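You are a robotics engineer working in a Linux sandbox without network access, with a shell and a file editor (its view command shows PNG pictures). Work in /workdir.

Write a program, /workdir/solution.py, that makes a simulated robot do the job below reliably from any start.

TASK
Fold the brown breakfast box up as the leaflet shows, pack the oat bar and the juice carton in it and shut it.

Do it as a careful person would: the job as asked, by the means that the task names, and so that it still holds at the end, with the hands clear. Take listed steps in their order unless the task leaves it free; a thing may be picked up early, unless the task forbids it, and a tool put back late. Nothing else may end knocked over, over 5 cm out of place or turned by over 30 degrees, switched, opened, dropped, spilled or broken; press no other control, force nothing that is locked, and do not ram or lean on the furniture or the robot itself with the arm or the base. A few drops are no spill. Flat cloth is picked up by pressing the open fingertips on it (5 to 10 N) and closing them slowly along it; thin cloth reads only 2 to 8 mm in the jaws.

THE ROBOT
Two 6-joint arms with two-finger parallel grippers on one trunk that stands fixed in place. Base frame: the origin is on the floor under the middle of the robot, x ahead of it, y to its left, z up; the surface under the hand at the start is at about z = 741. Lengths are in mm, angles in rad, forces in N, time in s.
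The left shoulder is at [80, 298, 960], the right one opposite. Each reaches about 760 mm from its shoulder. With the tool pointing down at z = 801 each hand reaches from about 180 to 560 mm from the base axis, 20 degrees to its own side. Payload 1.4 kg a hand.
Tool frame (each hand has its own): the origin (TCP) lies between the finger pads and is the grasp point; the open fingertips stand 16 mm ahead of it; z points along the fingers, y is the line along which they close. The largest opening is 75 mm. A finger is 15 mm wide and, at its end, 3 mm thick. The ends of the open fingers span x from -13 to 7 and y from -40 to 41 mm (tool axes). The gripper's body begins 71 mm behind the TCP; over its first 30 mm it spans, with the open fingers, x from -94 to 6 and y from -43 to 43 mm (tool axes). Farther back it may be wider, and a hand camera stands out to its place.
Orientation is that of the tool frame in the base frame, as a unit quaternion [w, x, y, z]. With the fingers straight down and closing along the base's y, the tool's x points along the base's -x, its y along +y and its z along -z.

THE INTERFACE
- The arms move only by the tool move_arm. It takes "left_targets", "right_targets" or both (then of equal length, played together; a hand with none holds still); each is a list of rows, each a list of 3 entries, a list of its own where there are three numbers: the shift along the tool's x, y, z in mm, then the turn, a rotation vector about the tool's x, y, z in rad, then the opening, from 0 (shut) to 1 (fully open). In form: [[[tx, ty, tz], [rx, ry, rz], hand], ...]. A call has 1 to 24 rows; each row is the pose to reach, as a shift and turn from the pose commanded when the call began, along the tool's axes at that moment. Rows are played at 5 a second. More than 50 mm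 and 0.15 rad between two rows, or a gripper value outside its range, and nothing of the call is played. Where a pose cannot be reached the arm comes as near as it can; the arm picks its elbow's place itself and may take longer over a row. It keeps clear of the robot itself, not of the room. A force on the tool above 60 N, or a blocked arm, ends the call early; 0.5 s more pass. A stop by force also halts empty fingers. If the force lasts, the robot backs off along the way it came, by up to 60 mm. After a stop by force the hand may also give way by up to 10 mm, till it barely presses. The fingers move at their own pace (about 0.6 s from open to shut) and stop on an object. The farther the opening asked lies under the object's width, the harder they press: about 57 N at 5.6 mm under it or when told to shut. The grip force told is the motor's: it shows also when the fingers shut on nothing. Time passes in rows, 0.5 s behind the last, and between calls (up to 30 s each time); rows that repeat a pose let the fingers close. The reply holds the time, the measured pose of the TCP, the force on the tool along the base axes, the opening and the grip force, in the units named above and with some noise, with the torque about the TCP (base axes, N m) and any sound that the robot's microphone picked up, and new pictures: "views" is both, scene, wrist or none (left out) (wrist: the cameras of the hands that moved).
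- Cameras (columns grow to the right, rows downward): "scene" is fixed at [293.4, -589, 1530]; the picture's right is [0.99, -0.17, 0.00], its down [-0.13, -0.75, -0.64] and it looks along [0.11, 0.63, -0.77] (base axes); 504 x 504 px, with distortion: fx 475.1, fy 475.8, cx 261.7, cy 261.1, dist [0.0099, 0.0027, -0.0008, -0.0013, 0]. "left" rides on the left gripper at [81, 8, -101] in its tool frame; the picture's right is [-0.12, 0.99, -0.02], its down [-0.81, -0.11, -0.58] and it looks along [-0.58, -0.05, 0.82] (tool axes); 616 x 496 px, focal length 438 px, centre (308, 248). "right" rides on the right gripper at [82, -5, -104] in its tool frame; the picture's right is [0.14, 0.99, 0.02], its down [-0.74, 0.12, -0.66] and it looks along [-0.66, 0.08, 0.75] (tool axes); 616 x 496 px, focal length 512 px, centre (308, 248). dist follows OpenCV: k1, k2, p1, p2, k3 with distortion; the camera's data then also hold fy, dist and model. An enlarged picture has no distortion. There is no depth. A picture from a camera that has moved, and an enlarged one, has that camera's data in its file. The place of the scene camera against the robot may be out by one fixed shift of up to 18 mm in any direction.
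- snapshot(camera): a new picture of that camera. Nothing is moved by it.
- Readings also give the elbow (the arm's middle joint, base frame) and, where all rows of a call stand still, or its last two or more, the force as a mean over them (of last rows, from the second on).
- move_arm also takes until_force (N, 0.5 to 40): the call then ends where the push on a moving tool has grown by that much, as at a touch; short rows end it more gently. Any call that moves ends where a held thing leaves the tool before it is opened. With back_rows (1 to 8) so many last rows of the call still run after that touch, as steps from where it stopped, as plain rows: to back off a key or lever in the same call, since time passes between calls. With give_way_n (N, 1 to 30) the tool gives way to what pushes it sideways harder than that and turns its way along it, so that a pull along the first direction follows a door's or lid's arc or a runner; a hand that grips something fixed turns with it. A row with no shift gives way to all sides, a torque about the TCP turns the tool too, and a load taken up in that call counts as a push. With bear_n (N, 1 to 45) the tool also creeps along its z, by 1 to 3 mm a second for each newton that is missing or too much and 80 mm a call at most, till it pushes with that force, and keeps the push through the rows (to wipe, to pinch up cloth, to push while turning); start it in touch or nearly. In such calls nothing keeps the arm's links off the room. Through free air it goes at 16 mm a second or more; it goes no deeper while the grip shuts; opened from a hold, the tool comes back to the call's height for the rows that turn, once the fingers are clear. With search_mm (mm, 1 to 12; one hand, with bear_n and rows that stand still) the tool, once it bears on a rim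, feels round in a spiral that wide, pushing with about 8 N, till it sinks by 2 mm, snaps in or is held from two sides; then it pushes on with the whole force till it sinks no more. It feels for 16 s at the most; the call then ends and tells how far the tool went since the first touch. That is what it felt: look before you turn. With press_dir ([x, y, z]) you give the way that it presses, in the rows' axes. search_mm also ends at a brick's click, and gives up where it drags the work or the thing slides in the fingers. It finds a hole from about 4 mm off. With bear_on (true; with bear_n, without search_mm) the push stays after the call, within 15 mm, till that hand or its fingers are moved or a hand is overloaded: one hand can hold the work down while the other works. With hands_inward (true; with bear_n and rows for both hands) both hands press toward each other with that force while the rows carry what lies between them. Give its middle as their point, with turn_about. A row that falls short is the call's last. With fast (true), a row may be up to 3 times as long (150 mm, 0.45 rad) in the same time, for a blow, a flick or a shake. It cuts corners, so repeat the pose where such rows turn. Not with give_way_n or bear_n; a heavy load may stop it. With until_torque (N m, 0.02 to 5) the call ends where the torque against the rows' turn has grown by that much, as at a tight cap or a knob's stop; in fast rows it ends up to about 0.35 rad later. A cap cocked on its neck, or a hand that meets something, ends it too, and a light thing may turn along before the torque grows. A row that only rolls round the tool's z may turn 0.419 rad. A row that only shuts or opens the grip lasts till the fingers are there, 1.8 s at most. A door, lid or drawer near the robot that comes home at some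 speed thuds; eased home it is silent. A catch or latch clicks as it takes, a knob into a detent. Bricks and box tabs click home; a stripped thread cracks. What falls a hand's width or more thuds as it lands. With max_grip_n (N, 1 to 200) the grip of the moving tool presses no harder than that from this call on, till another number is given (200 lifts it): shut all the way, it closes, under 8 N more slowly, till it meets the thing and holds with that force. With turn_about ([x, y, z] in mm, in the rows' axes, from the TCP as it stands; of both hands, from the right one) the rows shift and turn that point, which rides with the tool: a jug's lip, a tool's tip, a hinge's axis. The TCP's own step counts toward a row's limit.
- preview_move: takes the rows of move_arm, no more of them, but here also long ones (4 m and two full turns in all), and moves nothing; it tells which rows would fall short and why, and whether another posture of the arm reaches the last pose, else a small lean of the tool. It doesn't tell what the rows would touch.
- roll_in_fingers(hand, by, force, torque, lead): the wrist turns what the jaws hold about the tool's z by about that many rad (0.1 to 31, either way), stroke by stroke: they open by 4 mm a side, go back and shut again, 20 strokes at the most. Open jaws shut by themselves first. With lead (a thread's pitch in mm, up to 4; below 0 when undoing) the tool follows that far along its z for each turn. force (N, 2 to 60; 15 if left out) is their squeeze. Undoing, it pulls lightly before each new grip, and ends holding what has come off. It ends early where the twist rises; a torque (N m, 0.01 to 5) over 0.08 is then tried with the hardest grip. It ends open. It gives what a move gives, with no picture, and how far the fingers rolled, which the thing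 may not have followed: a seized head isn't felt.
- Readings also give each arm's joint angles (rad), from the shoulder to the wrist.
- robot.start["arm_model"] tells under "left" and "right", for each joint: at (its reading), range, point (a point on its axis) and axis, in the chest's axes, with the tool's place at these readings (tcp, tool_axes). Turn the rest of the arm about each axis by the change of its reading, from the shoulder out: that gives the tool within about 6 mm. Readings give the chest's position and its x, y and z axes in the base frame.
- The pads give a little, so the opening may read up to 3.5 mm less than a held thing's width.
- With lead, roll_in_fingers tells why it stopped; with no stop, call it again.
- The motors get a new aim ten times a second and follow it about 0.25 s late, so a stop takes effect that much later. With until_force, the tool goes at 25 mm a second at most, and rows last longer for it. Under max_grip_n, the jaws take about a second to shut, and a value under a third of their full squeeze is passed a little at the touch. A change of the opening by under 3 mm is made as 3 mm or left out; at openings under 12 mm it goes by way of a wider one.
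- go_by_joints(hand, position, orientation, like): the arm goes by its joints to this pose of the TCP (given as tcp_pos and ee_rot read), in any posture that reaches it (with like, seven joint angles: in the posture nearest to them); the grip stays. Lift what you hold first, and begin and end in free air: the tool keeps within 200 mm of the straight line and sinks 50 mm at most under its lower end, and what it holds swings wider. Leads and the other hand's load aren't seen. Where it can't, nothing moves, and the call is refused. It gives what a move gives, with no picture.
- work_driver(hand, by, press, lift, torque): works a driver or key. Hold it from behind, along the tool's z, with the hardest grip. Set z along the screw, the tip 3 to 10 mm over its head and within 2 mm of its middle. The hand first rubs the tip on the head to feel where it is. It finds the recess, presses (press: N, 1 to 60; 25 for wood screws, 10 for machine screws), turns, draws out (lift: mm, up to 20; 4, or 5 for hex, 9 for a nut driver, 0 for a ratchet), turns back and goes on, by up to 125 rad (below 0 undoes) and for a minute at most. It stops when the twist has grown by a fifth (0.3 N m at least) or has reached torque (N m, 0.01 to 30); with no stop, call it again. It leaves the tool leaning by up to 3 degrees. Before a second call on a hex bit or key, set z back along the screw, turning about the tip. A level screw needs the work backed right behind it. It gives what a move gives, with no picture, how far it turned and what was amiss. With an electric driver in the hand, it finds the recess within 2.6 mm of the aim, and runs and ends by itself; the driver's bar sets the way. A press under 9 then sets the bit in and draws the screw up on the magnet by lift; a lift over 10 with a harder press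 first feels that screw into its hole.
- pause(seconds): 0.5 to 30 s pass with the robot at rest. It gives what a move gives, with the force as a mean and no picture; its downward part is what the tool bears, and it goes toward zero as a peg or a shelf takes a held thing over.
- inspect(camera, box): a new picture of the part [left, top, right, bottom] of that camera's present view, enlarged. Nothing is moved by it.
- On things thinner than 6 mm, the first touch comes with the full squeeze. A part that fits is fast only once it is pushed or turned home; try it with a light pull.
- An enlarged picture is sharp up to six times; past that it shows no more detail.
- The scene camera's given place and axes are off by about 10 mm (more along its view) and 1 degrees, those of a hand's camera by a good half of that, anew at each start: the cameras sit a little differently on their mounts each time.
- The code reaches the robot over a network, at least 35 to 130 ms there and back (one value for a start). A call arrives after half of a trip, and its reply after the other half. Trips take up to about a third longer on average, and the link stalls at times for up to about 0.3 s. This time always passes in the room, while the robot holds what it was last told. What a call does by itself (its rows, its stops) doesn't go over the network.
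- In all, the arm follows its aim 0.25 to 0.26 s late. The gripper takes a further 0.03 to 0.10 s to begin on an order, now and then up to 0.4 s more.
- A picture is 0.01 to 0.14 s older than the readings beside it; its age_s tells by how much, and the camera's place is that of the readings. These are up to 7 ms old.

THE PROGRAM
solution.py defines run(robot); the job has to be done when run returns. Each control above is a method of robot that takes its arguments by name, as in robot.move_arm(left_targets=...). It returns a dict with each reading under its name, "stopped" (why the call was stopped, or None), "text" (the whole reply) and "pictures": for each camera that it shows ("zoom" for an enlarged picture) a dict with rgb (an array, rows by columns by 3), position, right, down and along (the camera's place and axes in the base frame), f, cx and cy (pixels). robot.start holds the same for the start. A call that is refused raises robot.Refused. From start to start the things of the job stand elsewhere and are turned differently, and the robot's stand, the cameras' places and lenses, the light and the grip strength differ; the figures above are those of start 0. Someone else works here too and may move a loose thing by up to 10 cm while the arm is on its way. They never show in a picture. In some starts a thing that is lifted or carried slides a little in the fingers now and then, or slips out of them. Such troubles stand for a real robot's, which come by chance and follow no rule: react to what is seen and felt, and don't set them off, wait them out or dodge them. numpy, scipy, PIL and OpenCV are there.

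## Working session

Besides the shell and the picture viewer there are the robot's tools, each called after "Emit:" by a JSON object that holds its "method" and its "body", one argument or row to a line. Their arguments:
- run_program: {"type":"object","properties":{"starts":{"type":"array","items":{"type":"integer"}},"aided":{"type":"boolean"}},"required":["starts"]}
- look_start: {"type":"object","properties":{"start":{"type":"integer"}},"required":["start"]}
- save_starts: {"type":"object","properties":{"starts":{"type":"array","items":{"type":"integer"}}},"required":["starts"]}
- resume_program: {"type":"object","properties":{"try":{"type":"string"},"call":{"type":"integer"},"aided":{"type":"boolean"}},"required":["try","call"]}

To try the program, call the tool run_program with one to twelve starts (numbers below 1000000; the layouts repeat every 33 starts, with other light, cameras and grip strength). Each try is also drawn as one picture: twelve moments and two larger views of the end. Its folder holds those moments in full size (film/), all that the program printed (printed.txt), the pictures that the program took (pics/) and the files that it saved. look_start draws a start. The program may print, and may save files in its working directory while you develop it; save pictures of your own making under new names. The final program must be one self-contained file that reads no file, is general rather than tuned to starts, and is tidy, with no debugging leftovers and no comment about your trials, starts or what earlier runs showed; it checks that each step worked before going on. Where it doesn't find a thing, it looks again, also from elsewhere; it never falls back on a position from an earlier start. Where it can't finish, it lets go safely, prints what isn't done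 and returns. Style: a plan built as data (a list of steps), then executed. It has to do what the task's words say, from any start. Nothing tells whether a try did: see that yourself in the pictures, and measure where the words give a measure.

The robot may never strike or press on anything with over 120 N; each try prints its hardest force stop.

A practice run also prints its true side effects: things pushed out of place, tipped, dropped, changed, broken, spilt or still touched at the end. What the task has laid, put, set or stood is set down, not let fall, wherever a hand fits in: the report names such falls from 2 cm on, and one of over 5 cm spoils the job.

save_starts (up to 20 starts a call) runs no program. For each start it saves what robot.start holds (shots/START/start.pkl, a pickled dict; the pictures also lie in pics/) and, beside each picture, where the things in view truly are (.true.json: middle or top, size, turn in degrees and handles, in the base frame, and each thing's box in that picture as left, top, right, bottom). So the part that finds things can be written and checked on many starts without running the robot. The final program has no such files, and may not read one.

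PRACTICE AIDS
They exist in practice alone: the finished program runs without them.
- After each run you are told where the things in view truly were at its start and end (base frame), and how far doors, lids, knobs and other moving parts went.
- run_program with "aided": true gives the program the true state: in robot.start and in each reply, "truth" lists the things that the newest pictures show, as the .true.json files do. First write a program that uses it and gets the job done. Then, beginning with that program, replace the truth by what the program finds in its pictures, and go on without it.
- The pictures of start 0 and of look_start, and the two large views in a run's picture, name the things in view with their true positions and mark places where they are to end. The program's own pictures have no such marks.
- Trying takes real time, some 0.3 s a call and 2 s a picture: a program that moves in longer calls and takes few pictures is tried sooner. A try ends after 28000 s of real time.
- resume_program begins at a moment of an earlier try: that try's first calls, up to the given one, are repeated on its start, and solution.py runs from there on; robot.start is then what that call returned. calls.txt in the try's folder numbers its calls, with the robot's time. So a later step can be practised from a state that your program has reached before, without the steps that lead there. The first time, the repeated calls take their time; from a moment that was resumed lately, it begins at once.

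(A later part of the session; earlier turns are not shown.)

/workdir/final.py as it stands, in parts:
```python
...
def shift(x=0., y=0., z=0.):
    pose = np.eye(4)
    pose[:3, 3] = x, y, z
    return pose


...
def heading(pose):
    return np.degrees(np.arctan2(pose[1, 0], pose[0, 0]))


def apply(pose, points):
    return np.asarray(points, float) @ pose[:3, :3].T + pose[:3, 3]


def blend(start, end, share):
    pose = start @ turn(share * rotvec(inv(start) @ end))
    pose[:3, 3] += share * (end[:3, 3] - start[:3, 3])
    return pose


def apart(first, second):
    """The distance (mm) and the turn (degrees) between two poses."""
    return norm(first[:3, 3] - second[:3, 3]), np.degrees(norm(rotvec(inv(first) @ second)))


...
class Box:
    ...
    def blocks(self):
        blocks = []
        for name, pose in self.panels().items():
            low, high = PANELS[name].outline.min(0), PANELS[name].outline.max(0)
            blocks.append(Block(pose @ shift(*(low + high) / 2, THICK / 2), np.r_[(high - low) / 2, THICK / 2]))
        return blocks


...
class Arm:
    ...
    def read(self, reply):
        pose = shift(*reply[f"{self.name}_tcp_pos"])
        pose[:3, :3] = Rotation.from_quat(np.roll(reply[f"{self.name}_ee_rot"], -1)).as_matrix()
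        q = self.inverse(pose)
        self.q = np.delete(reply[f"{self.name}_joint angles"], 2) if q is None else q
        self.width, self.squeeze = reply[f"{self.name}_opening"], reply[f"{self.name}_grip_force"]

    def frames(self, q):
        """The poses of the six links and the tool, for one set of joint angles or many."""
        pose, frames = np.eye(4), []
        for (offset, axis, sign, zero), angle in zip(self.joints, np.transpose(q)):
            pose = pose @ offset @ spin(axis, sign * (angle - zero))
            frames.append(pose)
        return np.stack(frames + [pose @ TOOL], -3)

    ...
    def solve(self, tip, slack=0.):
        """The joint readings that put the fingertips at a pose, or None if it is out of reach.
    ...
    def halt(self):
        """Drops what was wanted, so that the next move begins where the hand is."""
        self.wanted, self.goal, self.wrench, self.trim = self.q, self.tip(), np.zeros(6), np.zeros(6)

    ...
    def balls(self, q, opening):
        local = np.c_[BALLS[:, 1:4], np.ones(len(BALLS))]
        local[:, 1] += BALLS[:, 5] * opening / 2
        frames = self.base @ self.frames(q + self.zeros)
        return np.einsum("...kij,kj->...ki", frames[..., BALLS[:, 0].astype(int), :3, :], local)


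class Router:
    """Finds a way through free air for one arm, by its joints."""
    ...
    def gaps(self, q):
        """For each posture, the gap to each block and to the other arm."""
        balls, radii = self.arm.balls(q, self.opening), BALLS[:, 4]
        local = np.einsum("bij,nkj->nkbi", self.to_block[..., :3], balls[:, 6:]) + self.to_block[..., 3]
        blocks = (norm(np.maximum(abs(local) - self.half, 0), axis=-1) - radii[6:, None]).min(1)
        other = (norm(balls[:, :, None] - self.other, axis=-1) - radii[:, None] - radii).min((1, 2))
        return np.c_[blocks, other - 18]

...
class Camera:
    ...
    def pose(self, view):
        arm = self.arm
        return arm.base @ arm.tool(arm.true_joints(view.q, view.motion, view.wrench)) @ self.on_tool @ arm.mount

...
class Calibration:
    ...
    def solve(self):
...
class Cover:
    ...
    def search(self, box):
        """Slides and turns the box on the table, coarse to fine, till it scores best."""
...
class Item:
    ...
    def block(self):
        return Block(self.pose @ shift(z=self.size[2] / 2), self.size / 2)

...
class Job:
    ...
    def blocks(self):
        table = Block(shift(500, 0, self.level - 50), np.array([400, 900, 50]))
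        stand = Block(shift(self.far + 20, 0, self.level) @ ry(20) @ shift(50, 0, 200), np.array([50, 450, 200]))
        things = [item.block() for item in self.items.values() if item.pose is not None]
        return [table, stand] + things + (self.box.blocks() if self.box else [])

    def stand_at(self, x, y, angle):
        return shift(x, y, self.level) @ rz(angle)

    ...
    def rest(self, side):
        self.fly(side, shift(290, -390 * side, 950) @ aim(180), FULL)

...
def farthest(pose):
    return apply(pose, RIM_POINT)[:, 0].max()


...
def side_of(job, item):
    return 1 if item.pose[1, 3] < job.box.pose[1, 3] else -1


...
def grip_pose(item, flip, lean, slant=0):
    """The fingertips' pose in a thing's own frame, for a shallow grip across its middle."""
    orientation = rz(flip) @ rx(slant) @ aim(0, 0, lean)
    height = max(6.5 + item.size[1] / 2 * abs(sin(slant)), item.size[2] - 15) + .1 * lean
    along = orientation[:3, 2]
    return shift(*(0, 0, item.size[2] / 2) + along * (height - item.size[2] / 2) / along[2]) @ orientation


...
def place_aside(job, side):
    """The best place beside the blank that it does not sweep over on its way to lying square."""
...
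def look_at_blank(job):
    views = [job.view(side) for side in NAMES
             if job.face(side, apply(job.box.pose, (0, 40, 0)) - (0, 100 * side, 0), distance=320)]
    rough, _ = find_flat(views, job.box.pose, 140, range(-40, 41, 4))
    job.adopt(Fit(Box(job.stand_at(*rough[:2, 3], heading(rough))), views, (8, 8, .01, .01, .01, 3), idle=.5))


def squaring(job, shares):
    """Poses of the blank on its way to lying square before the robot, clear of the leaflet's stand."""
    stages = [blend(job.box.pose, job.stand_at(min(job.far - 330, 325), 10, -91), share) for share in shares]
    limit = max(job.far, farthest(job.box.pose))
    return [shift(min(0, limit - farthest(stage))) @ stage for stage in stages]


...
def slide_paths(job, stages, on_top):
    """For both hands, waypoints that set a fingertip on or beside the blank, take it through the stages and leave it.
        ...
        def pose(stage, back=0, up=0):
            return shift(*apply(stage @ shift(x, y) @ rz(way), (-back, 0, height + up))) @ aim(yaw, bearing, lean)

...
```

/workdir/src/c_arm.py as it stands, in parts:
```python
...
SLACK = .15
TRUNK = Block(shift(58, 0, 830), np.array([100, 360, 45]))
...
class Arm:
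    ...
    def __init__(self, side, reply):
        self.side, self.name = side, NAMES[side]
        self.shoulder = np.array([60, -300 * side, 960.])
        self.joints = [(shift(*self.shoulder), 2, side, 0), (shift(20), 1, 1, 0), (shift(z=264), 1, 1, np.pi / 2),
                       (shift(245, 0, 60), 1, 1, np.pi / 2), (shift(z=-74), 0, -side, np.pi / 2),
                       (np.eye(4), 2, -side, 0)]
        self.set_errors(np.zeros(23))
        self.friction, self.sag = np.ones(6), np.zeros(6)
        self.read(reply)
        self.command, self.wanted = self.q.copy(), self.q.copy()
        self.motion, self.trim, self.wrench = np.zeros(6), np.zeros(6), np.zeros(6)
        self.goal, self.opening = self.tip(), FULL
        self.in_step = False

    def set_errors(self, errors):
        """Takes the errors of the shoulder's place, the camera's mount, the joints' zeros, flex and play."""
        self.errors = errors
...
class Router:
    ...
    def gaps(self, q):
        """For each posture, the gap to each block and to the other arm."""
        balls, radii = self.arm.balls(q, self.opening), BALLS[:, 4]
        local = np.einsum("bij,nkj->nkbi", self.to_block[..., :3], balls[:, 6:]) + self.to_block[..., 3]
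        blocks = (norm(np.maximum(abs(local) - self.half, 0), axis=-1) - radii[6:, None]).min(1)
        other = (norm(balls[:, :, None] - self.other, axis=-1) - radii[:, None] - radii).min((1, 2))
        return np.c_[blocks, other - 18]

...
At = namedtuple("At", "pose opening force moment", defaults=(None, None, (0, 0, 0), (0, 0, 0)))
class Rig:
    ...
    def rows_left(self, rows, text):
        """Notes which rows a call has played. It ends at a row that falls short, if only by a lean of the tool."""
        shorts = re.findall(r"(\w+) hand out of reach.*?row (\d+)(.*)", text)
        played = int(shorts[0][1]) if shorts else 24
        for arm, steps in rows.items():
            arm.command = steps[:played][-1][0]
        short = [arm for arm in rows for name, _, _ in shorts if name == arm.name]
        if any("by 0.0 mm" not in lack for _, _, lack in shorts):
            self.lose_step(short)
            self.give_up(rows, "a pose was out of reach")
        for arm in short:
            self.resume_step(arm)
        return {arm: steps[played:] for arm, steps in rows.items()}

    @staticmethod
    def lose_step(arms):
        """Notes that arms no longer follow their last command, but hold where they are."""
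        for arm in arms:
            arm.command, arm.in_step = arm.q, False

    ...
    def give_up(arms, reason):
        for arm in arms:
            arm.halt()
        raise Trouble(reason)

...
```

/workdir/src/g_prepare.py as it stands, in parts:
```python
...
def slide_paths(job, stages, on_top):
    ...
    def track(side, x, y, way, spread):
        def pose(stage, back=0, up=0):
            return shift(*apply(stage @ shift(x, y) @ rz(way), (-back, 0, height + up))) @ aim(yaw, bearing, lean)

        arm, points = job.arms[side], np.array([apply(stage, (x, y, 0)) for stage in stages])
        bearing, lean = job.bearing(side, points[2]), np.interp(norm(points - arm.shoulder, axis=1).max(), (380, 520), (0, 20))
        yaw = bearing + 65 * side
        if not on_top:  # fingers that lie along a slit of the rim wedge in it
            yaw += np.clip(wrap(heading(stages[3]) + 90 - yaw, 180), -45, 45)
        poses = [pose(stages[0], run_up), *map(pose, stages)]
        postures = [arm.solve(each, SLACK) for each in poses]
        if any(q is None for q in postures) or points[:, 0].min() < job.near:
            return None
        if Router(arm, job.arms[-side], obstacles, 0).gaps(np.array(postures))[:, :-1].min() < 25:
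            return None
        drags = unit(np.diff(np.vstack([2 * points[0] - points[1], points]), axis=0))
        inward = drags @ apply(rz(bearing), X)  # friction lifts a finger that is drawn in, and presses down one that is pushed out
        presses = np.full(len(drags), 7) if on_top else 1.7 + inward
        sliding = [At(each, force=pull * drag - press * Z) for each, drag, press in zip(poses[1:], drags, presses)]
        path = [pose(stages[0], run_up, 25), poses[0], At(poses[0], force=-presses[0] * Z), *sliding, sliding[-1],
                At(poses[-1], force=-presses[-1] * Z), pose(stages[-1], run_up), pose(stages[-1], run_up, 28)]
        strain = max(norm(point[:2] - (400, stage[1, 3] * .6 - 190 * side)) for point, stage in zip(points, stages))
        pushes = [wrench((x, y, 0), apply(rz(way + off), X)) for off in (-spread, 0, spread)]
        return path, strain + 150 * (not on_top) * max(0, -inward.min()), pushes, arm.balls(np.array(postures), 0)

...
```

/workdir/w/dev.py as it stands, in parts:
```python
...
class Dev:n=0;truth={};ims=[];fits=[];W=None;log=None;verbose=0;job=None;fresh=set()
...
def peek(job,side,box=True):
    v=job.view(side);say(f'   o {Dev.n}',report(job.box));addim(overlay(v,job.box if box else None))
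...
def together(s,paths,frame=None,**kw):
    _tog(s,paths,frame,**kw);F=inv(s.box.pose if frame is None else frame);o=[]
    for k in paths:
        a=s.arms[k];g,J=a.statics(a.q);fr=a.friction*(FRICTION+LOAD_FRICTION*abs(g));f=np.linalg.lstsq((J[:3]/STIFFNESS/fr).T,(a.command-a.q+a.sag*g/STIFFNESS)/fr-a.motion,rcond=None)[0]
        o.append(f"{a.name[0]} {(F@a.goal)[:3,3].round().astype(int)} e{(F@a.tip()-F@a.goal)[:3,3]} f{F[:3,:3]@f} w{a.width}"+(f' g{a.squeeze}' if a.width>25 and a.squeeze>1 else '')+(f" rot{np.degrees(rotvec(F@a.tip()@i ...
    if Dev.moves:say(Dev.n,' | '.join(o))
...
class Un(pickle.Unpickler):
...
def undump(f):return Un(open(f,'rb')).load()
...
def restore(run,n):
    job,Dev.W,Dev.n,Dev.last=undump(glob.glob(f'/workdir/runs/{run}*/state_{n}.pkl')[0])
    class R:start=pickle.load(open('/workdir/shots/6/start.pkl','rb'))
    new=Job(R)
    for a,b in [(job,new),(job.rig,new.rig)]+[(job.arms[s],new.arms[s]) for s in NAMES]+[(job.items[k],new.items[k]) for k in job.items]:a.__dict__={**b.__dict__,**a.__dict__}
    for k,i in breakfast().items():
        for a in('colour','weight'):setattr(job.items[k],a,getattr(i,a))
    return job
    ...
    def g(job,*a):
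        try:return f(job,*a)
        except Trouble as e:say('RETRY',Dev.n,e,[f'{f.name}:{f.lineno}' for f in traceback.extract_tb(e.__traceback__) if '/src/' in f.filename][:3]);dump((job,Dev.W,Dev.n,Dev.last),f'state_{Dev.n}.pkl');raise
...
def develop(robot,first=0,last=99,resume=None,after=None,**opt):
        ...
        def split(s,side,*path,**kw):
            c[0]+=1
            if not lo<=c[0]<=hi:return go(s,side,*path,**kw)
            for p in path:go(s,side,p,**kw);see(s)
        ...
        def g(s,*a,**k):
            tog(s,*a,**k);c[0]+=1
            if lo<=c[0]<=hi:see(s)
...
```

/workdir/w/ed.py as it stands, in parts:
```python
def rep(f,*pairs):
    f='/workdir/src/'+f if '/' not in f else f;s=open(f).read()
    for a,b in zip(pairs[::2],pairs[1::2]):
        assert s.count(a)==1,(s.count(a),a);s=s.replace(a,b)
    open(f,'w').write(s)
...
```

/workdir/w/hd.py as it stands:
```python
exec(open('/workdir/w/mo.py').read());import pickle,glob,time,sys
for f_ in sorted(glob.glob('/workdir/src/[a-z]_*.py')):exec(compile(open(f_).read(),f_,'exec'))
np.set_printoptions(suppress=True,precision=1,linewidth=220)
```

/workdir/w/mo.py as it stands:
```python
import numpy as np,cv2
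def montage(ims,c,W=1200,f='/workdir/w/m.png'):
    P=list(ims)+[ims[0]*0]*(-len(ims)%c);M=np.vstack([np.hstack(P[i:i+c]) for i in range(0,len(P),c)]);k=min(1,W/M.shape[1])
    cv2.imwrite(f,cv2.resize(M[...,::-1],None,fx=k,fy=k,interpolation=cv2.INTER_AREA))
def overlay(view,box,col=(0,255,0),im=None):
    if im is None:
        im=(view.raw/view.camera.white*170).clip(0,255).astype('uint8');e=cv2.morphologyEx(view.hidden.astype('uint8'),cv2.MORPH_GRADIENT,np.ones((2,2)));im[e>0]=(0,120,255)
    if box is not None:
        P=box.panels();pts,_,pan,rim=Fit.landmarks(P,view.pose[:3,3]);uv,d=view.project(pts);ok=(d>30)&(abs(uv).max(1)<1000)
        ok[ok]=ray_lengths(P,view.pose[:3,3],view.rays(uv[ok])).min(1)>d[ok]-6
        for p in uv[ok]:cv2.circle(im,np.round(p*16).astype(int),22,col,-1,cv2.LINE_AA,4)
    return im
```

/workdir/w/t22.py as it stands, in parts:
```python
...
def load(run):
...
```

View /workdir/runs/183_start20/film.png

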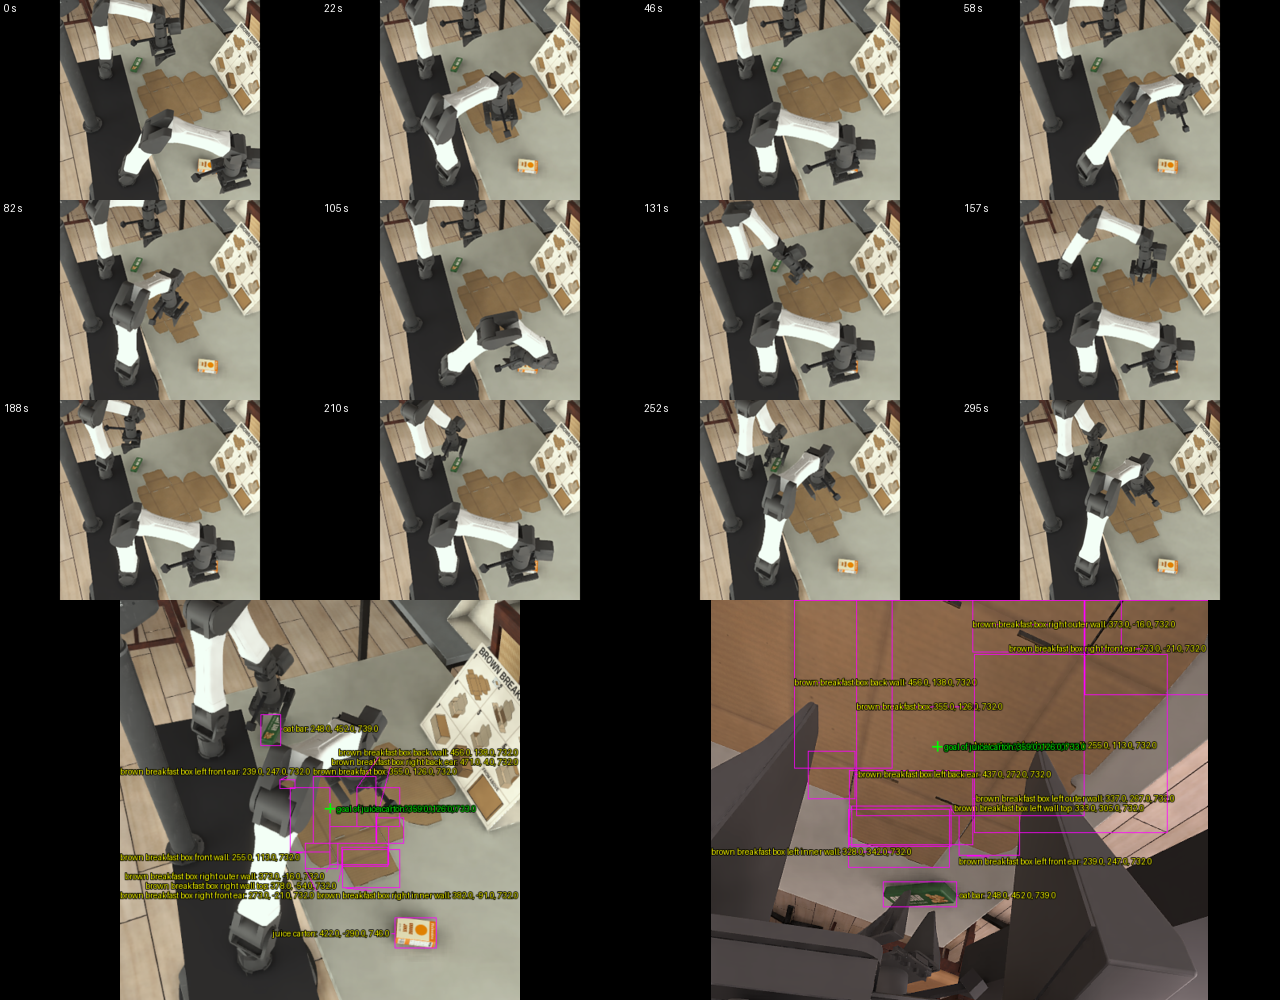

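```bash
cd /workdir && for r in 069_start1 071_start6 085_start2 134_start48 138_start48 139_start48 174_start106; do echo $r; grep -n -B1 -A1 "robot's body" runs/$r/log.txt | cut -c1-200 | head -8; ls runs/$r | grep state | tr '\n' ' '; echo; done
cat > w/t20b.py <<'EOF'
exec(open('/workdir/w/dev.py').read())
import re
for r in '134_start48 138_start48 139_start48 174_start106 183_start20'.split():
    for l in open(f'/workdir/runs/{r}/log.txt'):
        m=re.search(r'!! (\d+) \["(\w+) hand.*robot.s body; (.*)',l)
        if not m:continue
        try:job=restore(r,int(m[1]))
        except Exception as e:continue
        a=job.arms[1 if m[2]=='right' else -1]
        fr=a.frames(a.q)
        cam=apply(fr[6],(90,0,-118))
        B=a.balls(a.q,62);loc=apply(inv(TRUNK.pose),B);g=norm(np.maximum(abs(loc)-TRUNK.half,0),axis=1)-BALLS[:,4];g[:6]=999;k=g.argmin()
        print(r,m[1],m[2],m[3],'ball',k,B[k].round(),g[k].round(1),'nominal cam',cam.round(),'tool x',fr[6][:3,0].round(2).tolist(),'z',fr[6][:3,2].round(2).tolist())
EOF
python w/t20b.py
```

```text
069_start1
9-   i 107 juice carton 1.0 [275.9 -46.3] -179 [76.1 44.3 30. ] ERR [ 0.1  2.1 -0.5] 0 true size [45.0, 76.0, 31.0]
10:   !! 110 ["right hand out of reach, approached as far as the arm can: row 3 (row 3: the arm would meet the robot's body; short by 4.0 mm and 0.0 rad)"] 
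11:   !! 111 ["right hand out of reach, approached as far as the arm can: row 1 (row 1: the arm would meet the robot's body; short by 23.0 mm and 0.017 rad)"] 
12:   !! 112 ["right hand out of reach, approached as far as the arm can: row 1 (row 1: the arm would meet the robot's body; short by 22.0 mm and 0.0 rad)"] 
13-   i 122 juice carton inf [ 585. -335.] 176 [76.1 44.3 30. ] ERR [ 309.2 -286.7   -0.5] -5 true size [45.0, 76.0, 31.0]
--
17-   i 148 juice carton 1.1 [276.6 -44.3] 0 [78.4 45.6 30.6] ERR [ 0.8  4.  -0.2] -1 true size [45.0, 76.0, 31.0]
18:   !! 151 ["right hand out of reach, approached as far as the arm can: row 2 (row 2: the arm would meet the robot's body; short by 6.0 mm and 0.017 rad)"] 
state_0.pkl state_101.pkl state_82.pkl 
071_start6
16-   # 138 1.00/433 moved [-0.  -0.5  0. ] 0.0 ERR [-0.  -0.5  0. ] 0.0
17:   !! 141 ["left hand out of reach, approached as far as the arm can: row 18 (row 18: the arm would meet the robot's body; short by 4.0 mm and 0.0 rad)", "right hand out of reach, approached as far
18-TROUBLE 141 a move was stopped: out of reach ['square_blank:202', 'together:51', 'move:282']
state_102.pkl state_134.pkl 
085_start2
23-   # 131 0.96/402 moved [-0.  -0.4  0. ] -0.1 ERR [-0.1 -0.2  0. ] 0.1
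24:   !! 135 ["right hand out of reach, approached as far as the arm can: row 4 (row 4: the arm would meet the robot's body; short by 4.0 mm and 0.0 rad)"] 
25-TROUBLE 135 a pose was out of reach ['square_blank:202', 'together:51', 'move:292']
state_0.pkl state_103.pkl state_127.pkl state_83.pkl state_last.pkl 
134_start48
95-327 r [ 118 -106   19] e[0.8 1.3 0.4] f[-0.5  0.1 -0.4] w14.1
96:   !! 328 ["right hand out of reach, approached as far as the arm can: row 4 (row 4: the arm would meet the robot's body; short by 10.0 mm and 0.0 rad)"]
97:   !! 329 ["right hand out of reach, approached as far as the arm can: row 1 (row 1: the arm would meet the robot's body; short by 9.0 mm and 0.035 rad)"]
98:   !! 330 ["right hand out of reach, approached as far as the arm can: row 1 (row 1: the arm would meet the robot's body; short by 6.0 mm and 0.017 rad)"]
99-331 l [-100   78   62] e[4.5 1.  8. ] f[-1.7  0.3  0.9] w2.6
state_0.pkl state_103.pkl state_122.pkl state_226.pkl state_276.pkl state_280.pkl state_284.pkl state_322.pkl state_326.pkl state_343.pkl state_357.pkl state_84.pkl state_last.pkl 
138_start48
6-327 r [ 118 -106   18] e[0.8 1.5 0.8] f[ 0.1 -0.4  0.3] w14.1
7:   !! 328 ["right hand out of reach, approached as far as the arm can: row 4 (row 4: the arm would meet the robot's body; short by 10.0 mm and 0.0 rad)"]
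8:   !! 329 ["right hand out of reach, approached as far as the arm can: row 1 (row 1: the arm would meet the robot's body; short by 9.0 mm and 0.035 rad)"]
9:   !! 330 ["right hand out of reach, approached as far as the arm can: row 1 (row 1: the arm would meet the robot's body; short by 6.0 mm and 0.017 rad)"]
10-331 l [-101   78   63] e[4.5 1.1 7.1] f[-1.6  0.4  0.9] w2.6
state_322.pkl state_326.pkl state_354.pkl state_387.pkl state_398.pkl state_last.pkl 
139_start48
5-326 r [ 117 -106   46] e[ 0.4 -1.3 -0.9] f[-0.3  0.4 -0.1] w14.1
6:   !! 327 ["right hand out of reach, approached as far as the arm can: row 4 (row 4: the arm would meet the robot's body; short by 10.0 mm and 0.0 rad)"]
7:   !! 328 ["right hand out of reach, approached as far as the arm can: row 1 (row 1: the arm would meet the robot's body; short by 11.0 mm and 0.035 rad)"]
8:   !! 329 ["right hand out of reach, approached as far as the arm can: row 1 (row 1: the arm would meet the robot's body; short by 7.0 mm and 0.017 rad)"]
9-330 l [-105   74   61] e[ 0.3 -0.2  0.3] f[ 0.1  0.4 -1.1] w2.4
state_322.pkl state_325.pkl state_361.pkl state_372.pkl state_last.pkl 
174_start106
1-== 0: 0 find the things and calibrate
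2:   !! 74 ["left hand out of reach, approached as far as the arm can: row 19 (row 19: the arm would meet the robot's body; short by 5.0 mm and 0.035 rad)"]
3-RETRY 74 a pose was out of reach ['learn_the_place:40', 'face:116', 'fly:38']
state_0.pkl state_156.pkl state_194.pkl state_237.pkl state_284.pkl state_321.pkl state_325.pkl state_356.pkl state_363.pkl state_377.pkl state_388.pkl state_401.pkl state_417.pkl state_446.pkl state_481.pkl state_505.pkl state_521.pkl state_533.pkl state_545.pkl state_565.pkl state_615.pkl state_627.pkl state_686.pkl state_708.pkl state_720.pkl state_74.pkl state_754.pkl state_784.pkl state_798.pkl state_last.pkl 
174_start106 74 left short by 5.0 mm and 0.035 rad)"] ball 19 [200. 343. 883.] 27.8 nominal cam [166. 273. 961.] tool x [-0.34, -0.84, 0.42] z [0.48, -0.54, -0.69]
183_start20 90 left short by 6.0 mm and 0.017 rad)"] ball 23 [197. 353. 843.] 22.1 nominal cam [190. 347. 847.] tool x [-0.53, -0.82, -0.21] z [0.1, 0.18, -0.98]
183_start20 115 left short by 6.0 mm and 0.017 rad)"] ball 23 [200. 354. 842.] 24.8 nominal cam [192. 348. 846.] tool x [-0.53, -0.82, -0.21] z [0.11, 0.19, -0.98]
183_start20 140 left short by 4.0 mm and 0.0 rad)"] ball 23 [194. 350. 858.] 18.9 nominal cam [187. 344. 863.] tool x [-0.53, -0.83, -0.19] z [0.09, 0.17, -0.98]
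```

```bash
cd /workdir && grep -n "Router(\|TRUNK\|\.gaps(" src/*.py
```

```text
src/c_arm.py:18:TRUNK = Block(shift(58, 0, 830), np.array([100, 360, 45]))
src/c_arm.py:180:        self.to_block = inv(np.array([block.pose for block in [TRUNK] + blocks]))[:, :3]
src/c_arm.py:181:        self.half = np.array([block.half for block in [TRUNK] + blocks])
src/c_arm.py:197:        at_ends = self.gaps(ends) - 2
src/c_arm.py:202:            return (self.gaps(q) >= np.minimum(np.minimum(*allowed), margin)).all()
src/c_arm.py:211:        vias = vias[self.gaps(vias).min(1) > 22]
src/c_arm.py:355:        router = Router(arm, self.arms[-arm.side], blocks, max(opening, arm.opening))
src/f_job.py:110:        router = Router(arm, self.arms[-side], self.blocks(), FULL)
src/f_job.py:115:            if q is not None and q[1] > -.4 and .45 < q[2] < 2.8 and router.gaps(q[None]).min() > 25:
src/g_prepare.py:157:    router = Router(arm, job.arms[-side], job.blocks()[1:2], FULL)
src/g_prepare.py:167:                room = router.gaps(np.array(postures)).min()
src/g_prepare.py:274:        if Router(arm, job.arms[-side], obstacles, 0).gaps(np.array(postures))[:, :-1].min() < 25:
```

```bash
cd /workdir && ls shots | sort -n | tr '\n' ' '; ls shots/6 shots/6/pics; python - <<'EOF'
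import json
print(json.dumps(json.load(open('/workdir/shots/6/pics/000_scene.true.json')))[:900])
EOF
cat w/ed.py; cat w/hd.py; nproc
```

```text
0 1 2 3 4 5 6 7 8 9 10 11 12 13 14 15 16 17 18 19 shots/6:
pics
start.pkl

shots/6/pics:
000_left.json
000_left.png
000_left.true.json
000_right.json
000_right.png
000_right.true.json
000_scene.json
000_scene.png
000_scene.true.json
{"time_s": 0.0, "things": [{"name": "brown breakfast box", "centre": [405.0, 51.0, 734.0], "size": [216.0, 133.0, 3.0], "yaw": -86.0, "tilt": 0, "foot_top_z": [732.0, 735.0], "box": [202, 163, 297, 260]}, {"name": "oat bar", "centre": [398.0, 422.0, 742.0], "size": [113.0, 39.0, 18.0], "yaw": -111.0, "tilt": 0, "foot_top_z": [732.0, 751.0], "box": [189, 83, 209, 110]}, {"name": "brown breakfast box inside", "top": [409.0, 51.0, 735.0], "size": [172.0, 106.0], "yaw": -86.0}, {"name": "juice carton", "centre": [639.0, -189.0, 748.0], "size": [52.0, 88.0, 30.0], "yaw": -176.0, "tilt": 0, "foot_top_z": [732.0, 763.0], "box": [372, 244, 420, 295]}, {"name": "brown breakfast box left front ear", "centre": [297.0, 179.0, 734.0], "handles": [[299.0, 204.0, 734.0]], "moves": "turns", "axis": [1.0, 0.06, 0.0], "pivot": [296.0, 149.0, 734.0], "now": -0.0, "shut_open": [90.0, 0.0], "box": [170, 162,
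def rep(f,*pairs):
    f='/workdir/src/'+f if '/' not in f else f;s=open(f).read()
    for a,b in zip(pairs[::2],pairs[1::2]):
        assert s.count(a)==1,(s.count(a),a);s=s.replace(a,b)
    open(f,'w').write(s)
def redef(f,text):
    """replace (or append) the top-level defs/classes, or indented methods, given in text"""
    import re
    f='/workdir/src/'+f if '/' not in f else f;s=open(f).read();text=text.strip('\n');ind=re.match(' *',text).group()
    for part in re.split(r'\n\n+(?=%s(?:def|class) )'%ind,text):
        head=re.match(r' *(def|class) \w+',part).group();m=list(re.finditer(r'^%s\b.*\n(?:\n*%s .*\n)*'%(head,ind),s,re.M));assert len(m)<2,head
        if m:s=s[:m[0].start()]+part.rstrip('\n')+'\n'+s[m[0].end():]
        else:s+=('\n' if ind else '\n\n')+part.rstrip('\n')+'\n'
    open(f,'w').write(s)
exec(open('/workdir/w/mo.py').read());import pickle,glob,time,sys
for f_ in sorted(glob.glob('/workdir/src/[a-z]_*.py')):exec(compile(open(f_).read(),f_,'exec'))
np.set_printoptions(suppress=True,precision=1,linewidth=220)
2
```

```bash
cd /workdir && cp -r src bak/s15 && cat > w/t20c.py <<'EOF'
exec(open('/workdir/w/dev.py').read());import json
job=restore('183_start20',90)
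def options(job,item,side):
    arm, options = job.arms[side], []
    router = Router(arm, job.arms[-side], job.blocks()[1:2], FULL)
    for flip, lean, slant in itertools.product((0, 180), (-22, -10, 5, 15, 22, 28, 35), (0, 7, -7, 14, -14, 21, -21)):
        grip, handy = grip_pose(item, flip, lean, slant), job.stand_at(440, -300 * side, 180 - flip)
        distance, angle = apart(item.pose, handy)
        goals = [(40, blend(item.pose, handy, 1 / max(1, distance / 110, angle / 60)))]
        goals += [(0, place_aside(job, side) @ rz(-flip))] * (abs(slant) < 10)
        for cost, goal in goals:
            places = [blend(item.pose, goal, share) for share in np.linspace(0, 1, 6)]
            postures = [arm.solve(place @ grip @ shift(z=-back)) for place in places for back in (0, 50)]
            if all(q is not None and q[2] > .45 for q in postures):
                G = router.gaps(np.array(postures)).min(0)
                if G.min()>0:options.append((cost+2 * abs(slant) + abs(lean - 12) / 3,G,(flip,lean,slant,cost)))
    return options
for s in range(20):
    T={t['name']:t for t in json.load(open(f'/workdir/shots/{s}/pics/000_scene.true.json'))['things']}
    if 'brown breakfast box' not in T:continue
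    b=T['brown breakfast box'];job.box.pose=job.stand_at(b['centre'][0]+8,b['centre'][1],b['yaw']);job.far=max(farthest(job.box.pose)+8,630)
    for n,item in job.items.items():
        if n not in T:continue
        t=T[n];item.pose=job.stand_at(t['centre'][0]+8,t['centre'][1],t['yaw']+90*(n[0]=='j'));side=side_of(job,item)
        for k in NAMES:job.arms[k].q=job.arms[k].solve(shift(290, -390 * k, 950) @ aim(180))
        O=options(job,item,side)
        old=min(O,key=lambda o:o[0]+max(0,20-o[1].min()));new=min(O,key=lambda o:o[0]+max(0,20-o[1].min())+max(0,38-o[1][0]))
        if old[1][0]<50 or old is not new:print(s,n,item.pose[:2,3],round(heading(item.pose)),'old',old[2],old[1],'new',new[2],new[1])
EOF
time python w/t20c.py
```

```text
1 juice carton [281. -47.] 1 old (180, -10, 0, 40) [ 45.6 226.4 291.5] new (180, -10, 0, 40) [ 45.6 226.4 291.5]
8 juice carton [ 334. -316.] -25 old (180, 15, 0, 0) [ 46.5  41.8 503.4] new (180, 15, 0, 0) [ 46.5  41.8 503.4]
12 juice carton [265. 445.] -116 old (0, 15, 0, 0) [ 39.3 134.9 516.4] new (0, 15, 0, 0) [ 39.3 134.9 516.4]
17 oat bar [326. 307.] 170 old (0, 15, 0, 0) [ 26.2  47.2 502.9] new (0, 15, 0, 0) [ 26.2  47.2 502.9]
real	0m43.283s
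user	0m43.215s
sys	0m0.101s
```

```bash
cd /workdir && diff -rq src bak/s15; python - <<'EOF'
exec(open('w/ed.py').read())
rep('c_arm.py',
"""        self.in_step = False

    def set_errors""","""        self.in_step = False
        self.berth = 0  # extra room to leave to the trunk

    def set_errors""",
"""        self.half = np.array([block.half for block in [TRUNK] + blocks])
""","""        self.half = np.array([TRUNK.half + arm.berth] + [block.half for block in blocks])
""",
"""            self.lose_step(short)
            self.give_up(rows, "a pose was out of reach")
""","""            for arm in short:
                arm.berth = min(arm.berth + 10 * ("robot's body" in text), 20)
            self.lose_step(short)
            self.give_up(rows, "a pose was out of reach")
""")
rep('g_prepare.py',
"""                room = router.gaps(np.array(postures)).min()
                cost += 2 * abs(slant) + abs(lean - 12) / 3 + max(0, 20 - room)
                options += [(cost, grip, places, 18 * (abs(slant) < 10))] * bool(room > 0)
""","""                room = router.gaps(np.array(postures)).min(0)
                cost += 2 * abs(slant) + abs(lean - 12) / 3 + max(0, 20 - room.min()) + max(0, 38 - room[0])
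                options += [(cost, grip, places, 18 * (abs(slant) < 10))] * bool(room.min() > 0)
""",
"""        poses = [pose(stages[0], run_up), *map(pose, stages)]
        postures = [arm.solve(each, SLACK) for each in poses]
        if any(q is None for q in postures) or points[:, 0].min() < job.near:
            return None
""","""        poses = [pose(stages[0], run_up), *map(pose, stages)]
        above, *leaving = pose(stages[0], run_up, 25), pose(stages[-1], run_up), pose(stages[-1], run_up, 28)
        if any(arm.solve(each, SLACK) is None for each in [above, *poses, *leaving]) or points[:, 0].min() < job.near:
            return None
        postures = [arm.solve(each, SLACK) for each in poses]
""",
"""        path = [pose(stages[0], run_up, 25), poses[0], At(poses[0], force=-presses[0] * Z), *sliding, sliding[-1],
                At(poses[-1], force=-presses[-1] * Z), pose(stages[-1], run_up), pose(stages[-1], run_up, 28)]
""","""        path = [above, poses[0], At(poses[0], force=-presses[0] * Z), *sliding, sliding[-1],
                At(poses[-1], force=-presses[-1] * Z), *leaving]
""")
rep('c_arm.py',
'''        """For each posture, the gap to each block and to the other arm."""''',
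'''        """For each posture, the gap to the trunk, to each block and to the other arm."""''')
EOF
grep -n "== \|^box" runs/183_start31/log.txt; cat runs/182_start31/printed.txt | cut -c1-200
cat > w/t31.py <<'EOF'
exec(open('/workdir/w/dev.py').read())
for n in (149,158,167,176,185,204,208,217,226,235,244,253,263,272,282,291,301):
    d=undump(f'/workdir/runs/183_start31/fit{n:03}.pkl');b=d[3];print(n,b.pose[:2,3],round(heading(b.pose)),round(farthest(b.pose)),apply(b.pose,RIM_POINT)[:,0].min().round())
job=restore('183_start31',145);print(job.near,job.far)
EOF
python w/t31.py
```

```text
1:== 0: 0 find the things and calibrate
2:box [527.9  38.9 742.8] 37 far 772
5:== 82: 1 put the oat bar aside
26:== 112: 2 put the juice carton aside
50:== 145: 3 square the blank
87:== 301: end
Could not square the blank (attempt 1): the left arm cannot reach [660. 158. 745.].
Could not square the blank (attempt 2): the right arm cannot reach [612. -83. 770.].
The box is folded, packed and shut.
149 [537.7  34.6] 36 774 272.0
158 [520.4  38.3] 31 764 264.0
167 [467.7  81.1] 7 725 211.0
176 [460.8  88.4] 3 716 206.0
185 [458.2  74.5] -5 715 202.0
204 [458.1  75. ] -5 714 202.0
208 [459.4  75. ] -5 716 203.0
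217 [452.9  62.8] -12 710 196.0
226 [453.2  63.9] -12 710 196.0
235 [457.4  51.4] -18 714 201.0
244 [441.8  54.9] -22 696 188.0
253 [444.9  38.9] -28 694 197.0
263 [442.9  38.2] -32 700 199.0
272 [445.7  16.6] -38 715 213.0
282 [406.7  23.5] -54 717 211.0
291 [402.4  23.2] -57 719 213.0
301 [324.3  32.2] -91 654 187.0
271.4426192573686 771.7146883232284
```

```bash
cd /workdir && cat w/ov; w/ov 183_start31:149-301; ls -la w/m.png; RUN=183_start31 w/lg '== .*: 1 ' '== .*: 3 ' | grep ' i '
```

```text
#!/usr/bin/env python
# w/ov run_start:lo-hi ... (or run_start:-k for the last k) -> w/m.png
import sys,glob,cv2,os
exec(open('/workdir/w/mo.py').read())
ims=[]
for a in sys.argv[1:]:
    r,s=a.split(':');n,_,st=r.partition('_');F=sorted(glob.glob(f'/workdir/runs/{n}_start{st or "*"}/o*.jpg'))
    if s.startswith('-'):F=F[int(s):]
    else:
        R=[(int(p.split('-')[0]),int(p.split('-')[-1])) for p in s.split(',')];F=[f for f in F if any(lo<=int(os.path.basename(f)[1:].split('_')[0])<=hi for lo,hi in R)]
    for f in F:
        im=cv2.imread(f)[...,::-1].copy();cv2.putText(im,'s'+st,(520,34),0,1.2,(255,0,0),3);ims.append(im)
n=len(ims);montage(ims,2 if n<5 else 3 if n<10 else 4 if n<21 else 5,1100 if n<21 else 1300,'/workdir/w/m.png')
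-rw-r--r-- 1 agent agent 2100561 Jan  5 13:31 w/m.png
 i 86 oat bar 0.7 [669. 353.5] -37 [102.4 35.1 17.4] ERR [0.2 -0.5 0.2] -0 true size [105.0, 36.0, 18.0]
 i 112 oat bar 0.7 [520.2 438.8] 17 [102.6 35.1 17.6] ERR [1.8 -0.1 0.3] 0 true size [105.0, 36.0, 18.0]
 i 116 juice carton 0.4 [429.3 -246.9] 151 [81.1 47.2 30.4] ERR [-1.9 0.6 0.7] 1 true size [49.0, 83.0, 30.0]
 i 145 juice carton 0.4 [581.6 -333.9] -3 [81.1 47.2 30.5] ERR [-0.1 0.6 0.8] -0 true size [49.0, 83.0, 30.0]Traceback (most recent call last):
  File "/workdir/w/ov", line 13, in <module>
    n=len(ims);montage(ims,2 if n<5 else 3 if n<10 else 4 if n<21 else 5,1100 if n<21 else 1300,'/workdir/w/m.png')
               ~~~~~~~^^^^^^^^^^^^^^^^^^^^^^^^^^^^^^^^^^^^^^^^^^^^^^^^^^^^^^^^^^^^^^^^^^^^^^^^^^^^^^^^^^^^^^^^^^^^^
  File "<string>", line 3, in montage
IndexError: list index out of range
```

View /workdir/runs/183_start31/film.png

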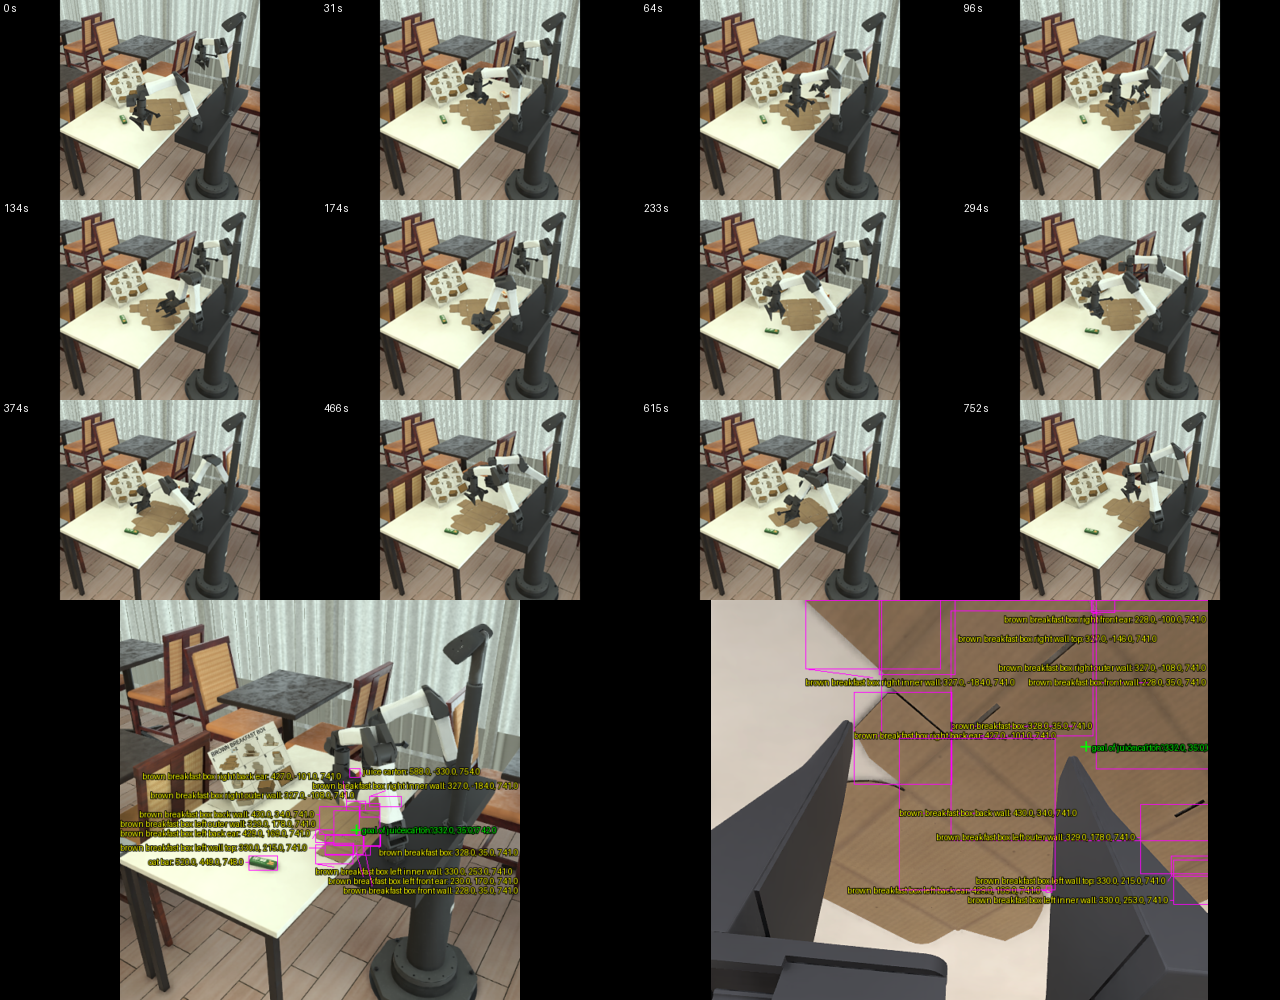

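```bash
cd /workdir && cat > w/t31.py <<'EOF'
exec(open('/workdir/w/dev.py').read())
job=restore('183_start31',145)
N=(149,158,167,176,185,208,217,226,235,244,253,263,272,282,291,301)
B={n:undump(f'/workdir/runs/183_start31/fit{n:03}.pkl')[3] for n in N}
for n,m in zip(N,N[1:]):
    if n not in(158,167,185,217,235,253,272,291):continue
    job.box=B[n];overshoot=1.1
    distance, angle = apart(*squaring(job, (0, 1)))
    stages = squaring(job, np.linspace(0, min(overshoot, 40 / max(angle, 1), 170 / distance), 6))
    print(n,'from',stages[0][:2,3],round(heading(stages[0])),'to',stages[-1][:2,3],round(heading(stages[-1])),'got',B[m].pose[:2,3],round(heading(B[m].pose)))
    for near in(271,240,200):
        job.near=near;P=slide_paths(job,stages,False)
        print('   near',near,*[f"{NAMES[s]} seat {apply(inv(stages[0]),p[3].pose[:3,3])[:2]} {p[3].pose[:2,3].round()}->{p[8].pose[:2,3].round()}" for s,p in P.items()])
EOF
time python w/t31.py; grep -h "^box" runs/17[0-9]_*/log.txt | head -30
```

```text
158 from [520.4  38.3] 31 to [456.6  29. ] -9 got [467.7  81.1] 7
   near 271 right seat [-171.  -72.] [ 412. -112.]->[277. -17.] left seat [ 96. 264.] [464. 314.]->[591. 276.]
   near 240 right seat [-171.  -72.] [ 412. -112.]->[277. -17.] left seat [ 96. 264.] [464. 314.]->[591. 276.]
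   near 200 right seat [-171.  -72.] [ 412. -112.]->[277. -17.] left seat [ 96. 264.] [464. 314.]->[591. 276.]
167 from [467.7  81.1] 7 to [409.7  52.2] -33 got [460.8  88.4] 3
   near 271 right seat [ -70. -139.] [416. -66.]->[276. -27.] left seat [ 96. 264.] [529. 355.]->[633. 223.]
   near 240 right seat [ -70. -139.] [416. -66.]->[276. -27.] left seat [ 96. 264.] [529. 355.]->[633. 223.]
   near 200 right seat [ -70. -139.] [416. -66.]->[276. -27.] left seat [ 96. 264.] [529. 355.]->[633. 223.]
185 from [458.2  74.5] -5 to [395.9  44.3] -45 got [459.4  75. ] -5
   near 271 right seat [  70. -139.] [515. -71.]->[ 346. -103.] left seat [-96. 264.] [388. 346.]->[517. 298.]
   near 240 right seat [  70. -139.] [515. -71.]->[ 346. -103.] left seat [-96. 264.] [388. 346.]->[517. 298.]
   near 200 right seat [  70. -139.] [515. -71.]->[ 346. -103.] left seat [-96. 264.] [388. 346.]->[517. 298.]
217 from [452.9  62.8] -12 to [387.8  35.9] -52 got [453.2  63.9] -12
   near 271 right seat [  70. -139.] [491. -88.]->[ 320. -104.] left seat [-96. 264.] [416. 341.]->[538. 273.]
   near 240 right seat [  70. -139.] [491. -88.]->[ 320. -104.] left seat [-96. 264.] [416. 341.]->[538. 273.]
   near 200 right seat [  70. -139.] [491. -88.]->[ 320. -104.] left seat [-96. 264.] [416. 341.]->[538. 273.]
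235 from [457.4  51.4] -18 to [385.3  28.8] -58 got [441.8  54.9] -22
   near 271 right seat [ 171. -105.] [ 589. -100.]->[ 388. -172.] left seat [-96. 264.] [445. 332.]->[557. 252.]
   near 240 right seat [ 171. -105.] [ 589. -100.]->[ 388. -172.] left seat [-96. 264.] [445. 332.]->[557. 252.]
   near 200 right seat [ 171. -105.] [ 589. -100.]->[ 388. -172.] left seat [-96. 264.] [445. 332.]->[557. 252.]
253 from [444.9  38.9] -28 to [368.5  20.5] -68 got [442.9  38.2] -32
   near 271 right seat [ 171. -105.] [ 546. -135.]->[ 334. -177.] left seat [-96. 264.] [485. 317.]->[578. 207.]
   near 240 right seat [ 171. -105.] [ 546. -135.]->[ 334. -177.] left seat [-96. 264.] [485. 317.]->[578. 207.]
   near 200 right seat [ 171. -105.] [ 546. -135.]->[ 334. -177.] left seat [-96. 264.] [485. 317.]->[578. 207.]
272 from [445.7  16.6] -38 to [354.4  11.6] -78 got [406.7  23.5] -54
   near 271 right seat [171. -72.] [ 536. -146.]->[ 319. -171.] left seat [-96. 264.] [533. 284.]->[593. 160.]
   near 240 right seat [171. -72.] [ 536. -146.]->[ 319. -171.] left seat [-96. 264.] [533. 284.]->[593. 160.]
   near 200 right seat [171. -72.] [ 536. -146.]->[ 319. -171.] left seat [-96. 264.] [533. 284.]->[593. 160.]
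291 from [402.4  23.2] -57 to [317.3   8.7] -94 got [324.3  32.2] -91
   near 271 right seat [232.  65.] [ 584. -135.]->[ 364. -228.] left seat [-171.   72.] [369. 206.]->[402. 174.]
   near 240 right seat [232.  65.] [ 584. -135.]->[ 364. -228.] left seat [-171.   72.] [369. 206.]->[402. 174.]
   near 200 right seat [232.  65.] [ 584. -135.]->[ 364. -228.] left seat [-171.   72.] [369. 206.]->[402. 174.]
box [293.7  52.7 752.2] -115 far 630
box [392.3  53.3 738. ] -86 far 733
box [367.5  57.5 732.5] -47 far 670
box [368.5 199.9 748.7] -148 far 634
box [388.2 -86.8 732.1] -32 far 653
box [427.9 146.1 748.2] -69 far 769
box [340.6 -93.1 734.9] -89 far 678
box [301.7 -56.6 743.8] -92 far 640
box [364.7 129.1 739.8] -103 far 709
box [343.5  -2.1 744.8] -73 far 686
box [408.8 178.7 745.2] -158 far 671
box [419.1 154.4 743.4] -139 far 704
real	0m2.449s
user	0m2.553s
sys	0m0.029s
```

```bash
cd /workdir && cat > solution.py <<'EOF'
exec(open('/workdir/w/dev.py').read())
def run(robot):
    def before(job):
        Dev.n=217
        for a in job.arms.values():a.read(robot.start);a.halt();a.opening=FULL
        Rig.lose_step(job.arms.values());job.box=undump('/workdir/runs/183_start31/fit217.pkl')[3]
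    def after(job):
        distance, angle = apart(*squaring(job, (0, 1)))
        stages = squaring(job, np.linspace(0, min(1.1, 40 / max(angle, 1), 170 / distance), 6))
        paths = slide_paths(job, stages, False)
        job.rest(-1)
        for side, path in paths.items():job.fly(side, path[0], 0)
        for i in range(1,len(paths[1])):
            job.together({s:[p[i]] for s,p in paths.items()},frame=BASE,speed=55)
            if i in(2,3,4,5,6,8):peek(job,-1)
        look_at_blank(job)
    develop(robot,first=3,last=3,resume=('183_start31',189),before=before,after=after)
EOF
```

```text
(no output)
```

Emit:
{"method": "resume_program", "body": {
  "try": "183_start31",
  "call": 217,
  "aided": true
}}

```text
start 31: the program ran to its end; ended at 530 s after 27 calls; force stops 0; side effects: none; picture: runs/184_start31/film.png
truly, at the start (base frame, mm): brown breakfast box middle [532.0, 43.0, 741.0], turned 37.0 degrees; oat bar middle [671.0, 359.0, 748.0], turned 144.0 degrees; brown breakfast box inside top [529.0, 46.0, 742.0], turned 37.0 degrees; juice carton middle [437.0, -244.0, 754.0], turned -119.0 degrees; brown breakfast box tuck flap middle [353.0, 279.0, 741.0], turned to -0.0 degrees (shut 90.0, open 0.0); brown breakfast box right lid wing middle [508.0, 278.0, 741.0], turned to 0.0 degrees (shut 90.0, open 0.0); brown breakfast box lid middle [411.0, 203.0, 741.0], turned to 0.0 degrees (shut 90.0, open 0.0); brown breakfast box left front ear middle [484.0, -118.0, 741.0], turned to -0.0 degrees (shut 90.0, open 0.0)
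truly, at the end (base frame, mm): brown breakfast box middle [457.0, 68.0, 741.0], turned -12.0 degrees; oat bar middle [520.0, 449.0, 748.0], turned -169.0 degrees; brown breakfast box inside top [458.0, 72.0, 742.0], turned -12.0 degrees; juice carton middle [588.0, -330.0, 754.0], turned -93.0 degrees; brown breakfast box front wall middle [437.0, -31.0, 741.0], turned to 0.0 degrees (shut 90.0, open 0.0); brown breakfast box back wall middle [478.0, 167.0, 741.0], turned to -0.0 degrees (shut 90.0, open 0.0); brown breakfast box left back ear middle [346.0, 193.0, 741.0], turned to 0.1 degrees (shut 90.0, open 0.0); brown breakfast box left lid wing middle [378.0, 290.0, 741.0], turned to 0.1 degrees (shut 90.0, open 0.0); brown breakfast box lid middle [498.0, 264.0, 741.0], turned to 0.0 degrees (shut 90.0, open 0.0); brown breakfast box left front ear middle [305.0, -2.0, 741.0], turned to 0.0 degrees (shut 90.0, open 0.0); brown breakfast box right front ear middle [569.0, -58.0, 741.0], turned to 0.0 degrees (shut 90.0, open 0.0); brown breakfast box left outer wall middle [317.0, 97.0, 741.0], turned to 0.0 degrees (shut 90.0, open 0.0); brown breakfast box tuck flap middle [518.0, 358.0, 741.0], turned to 0.0 degrees (shut 90.0, open 0.0); brown breakfast box left wall top middle [280.0, 105.0, 741.0], turned to -0.0 degrees (shut 90.0, open 0.0); brown breakfast box right outer wall middle [597.0, 38.0, 741.0], turned to 0.0 degrees (shut 90.0, open 0.0); brown breakfast box right lid wing middle [619.0, 240.0, 741.0], turned to 0.0 degrees (shut 90.0, open 0.0)
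truly, parts that move: brown breakfast box tuck flap turns from 90 (shut) to 0 (open) degrees: -0 at the start, -0 to -0 on the way, 0 at the end; brown breakfast box right lid wing turns from 90 (shut) to 0 (open) degrees: 0 at the start, 0 to 0.1 on the way, 0 at the end; brown breakfast box lid turns from 90 (shut) to 0 (open) degrees: 0 at the start, 0 to 0 on the way, 0 at the end; brown breakfast box left front ear turns from 90 (shut) to 0 (open) degrees: -0 at the start, -0 to 0.1 on the way, 0 at the end; brown breakfast box left lid wing turns from 90 (shut) to 0 (open) degrees: 0 at the start, 0 to 0.1 on the way, 0.1 at the end; brown breakfast box back wall turns from 90 (shut) to 0 (open) degrees: -0 at the start, -0 to -0 on the way, -0 at the end; brown breakfast box right back ear turns from 90 (shut) to 0 (open) degrees: 0 at the start, 0 to 0 on the way, 0 at the end; brown breakfast box left back ear turns from 90 (shut) to 0 (open) degrees: 0 at the start, 0 to 0.1 on the way, 0.1 at the end
done 29s
```

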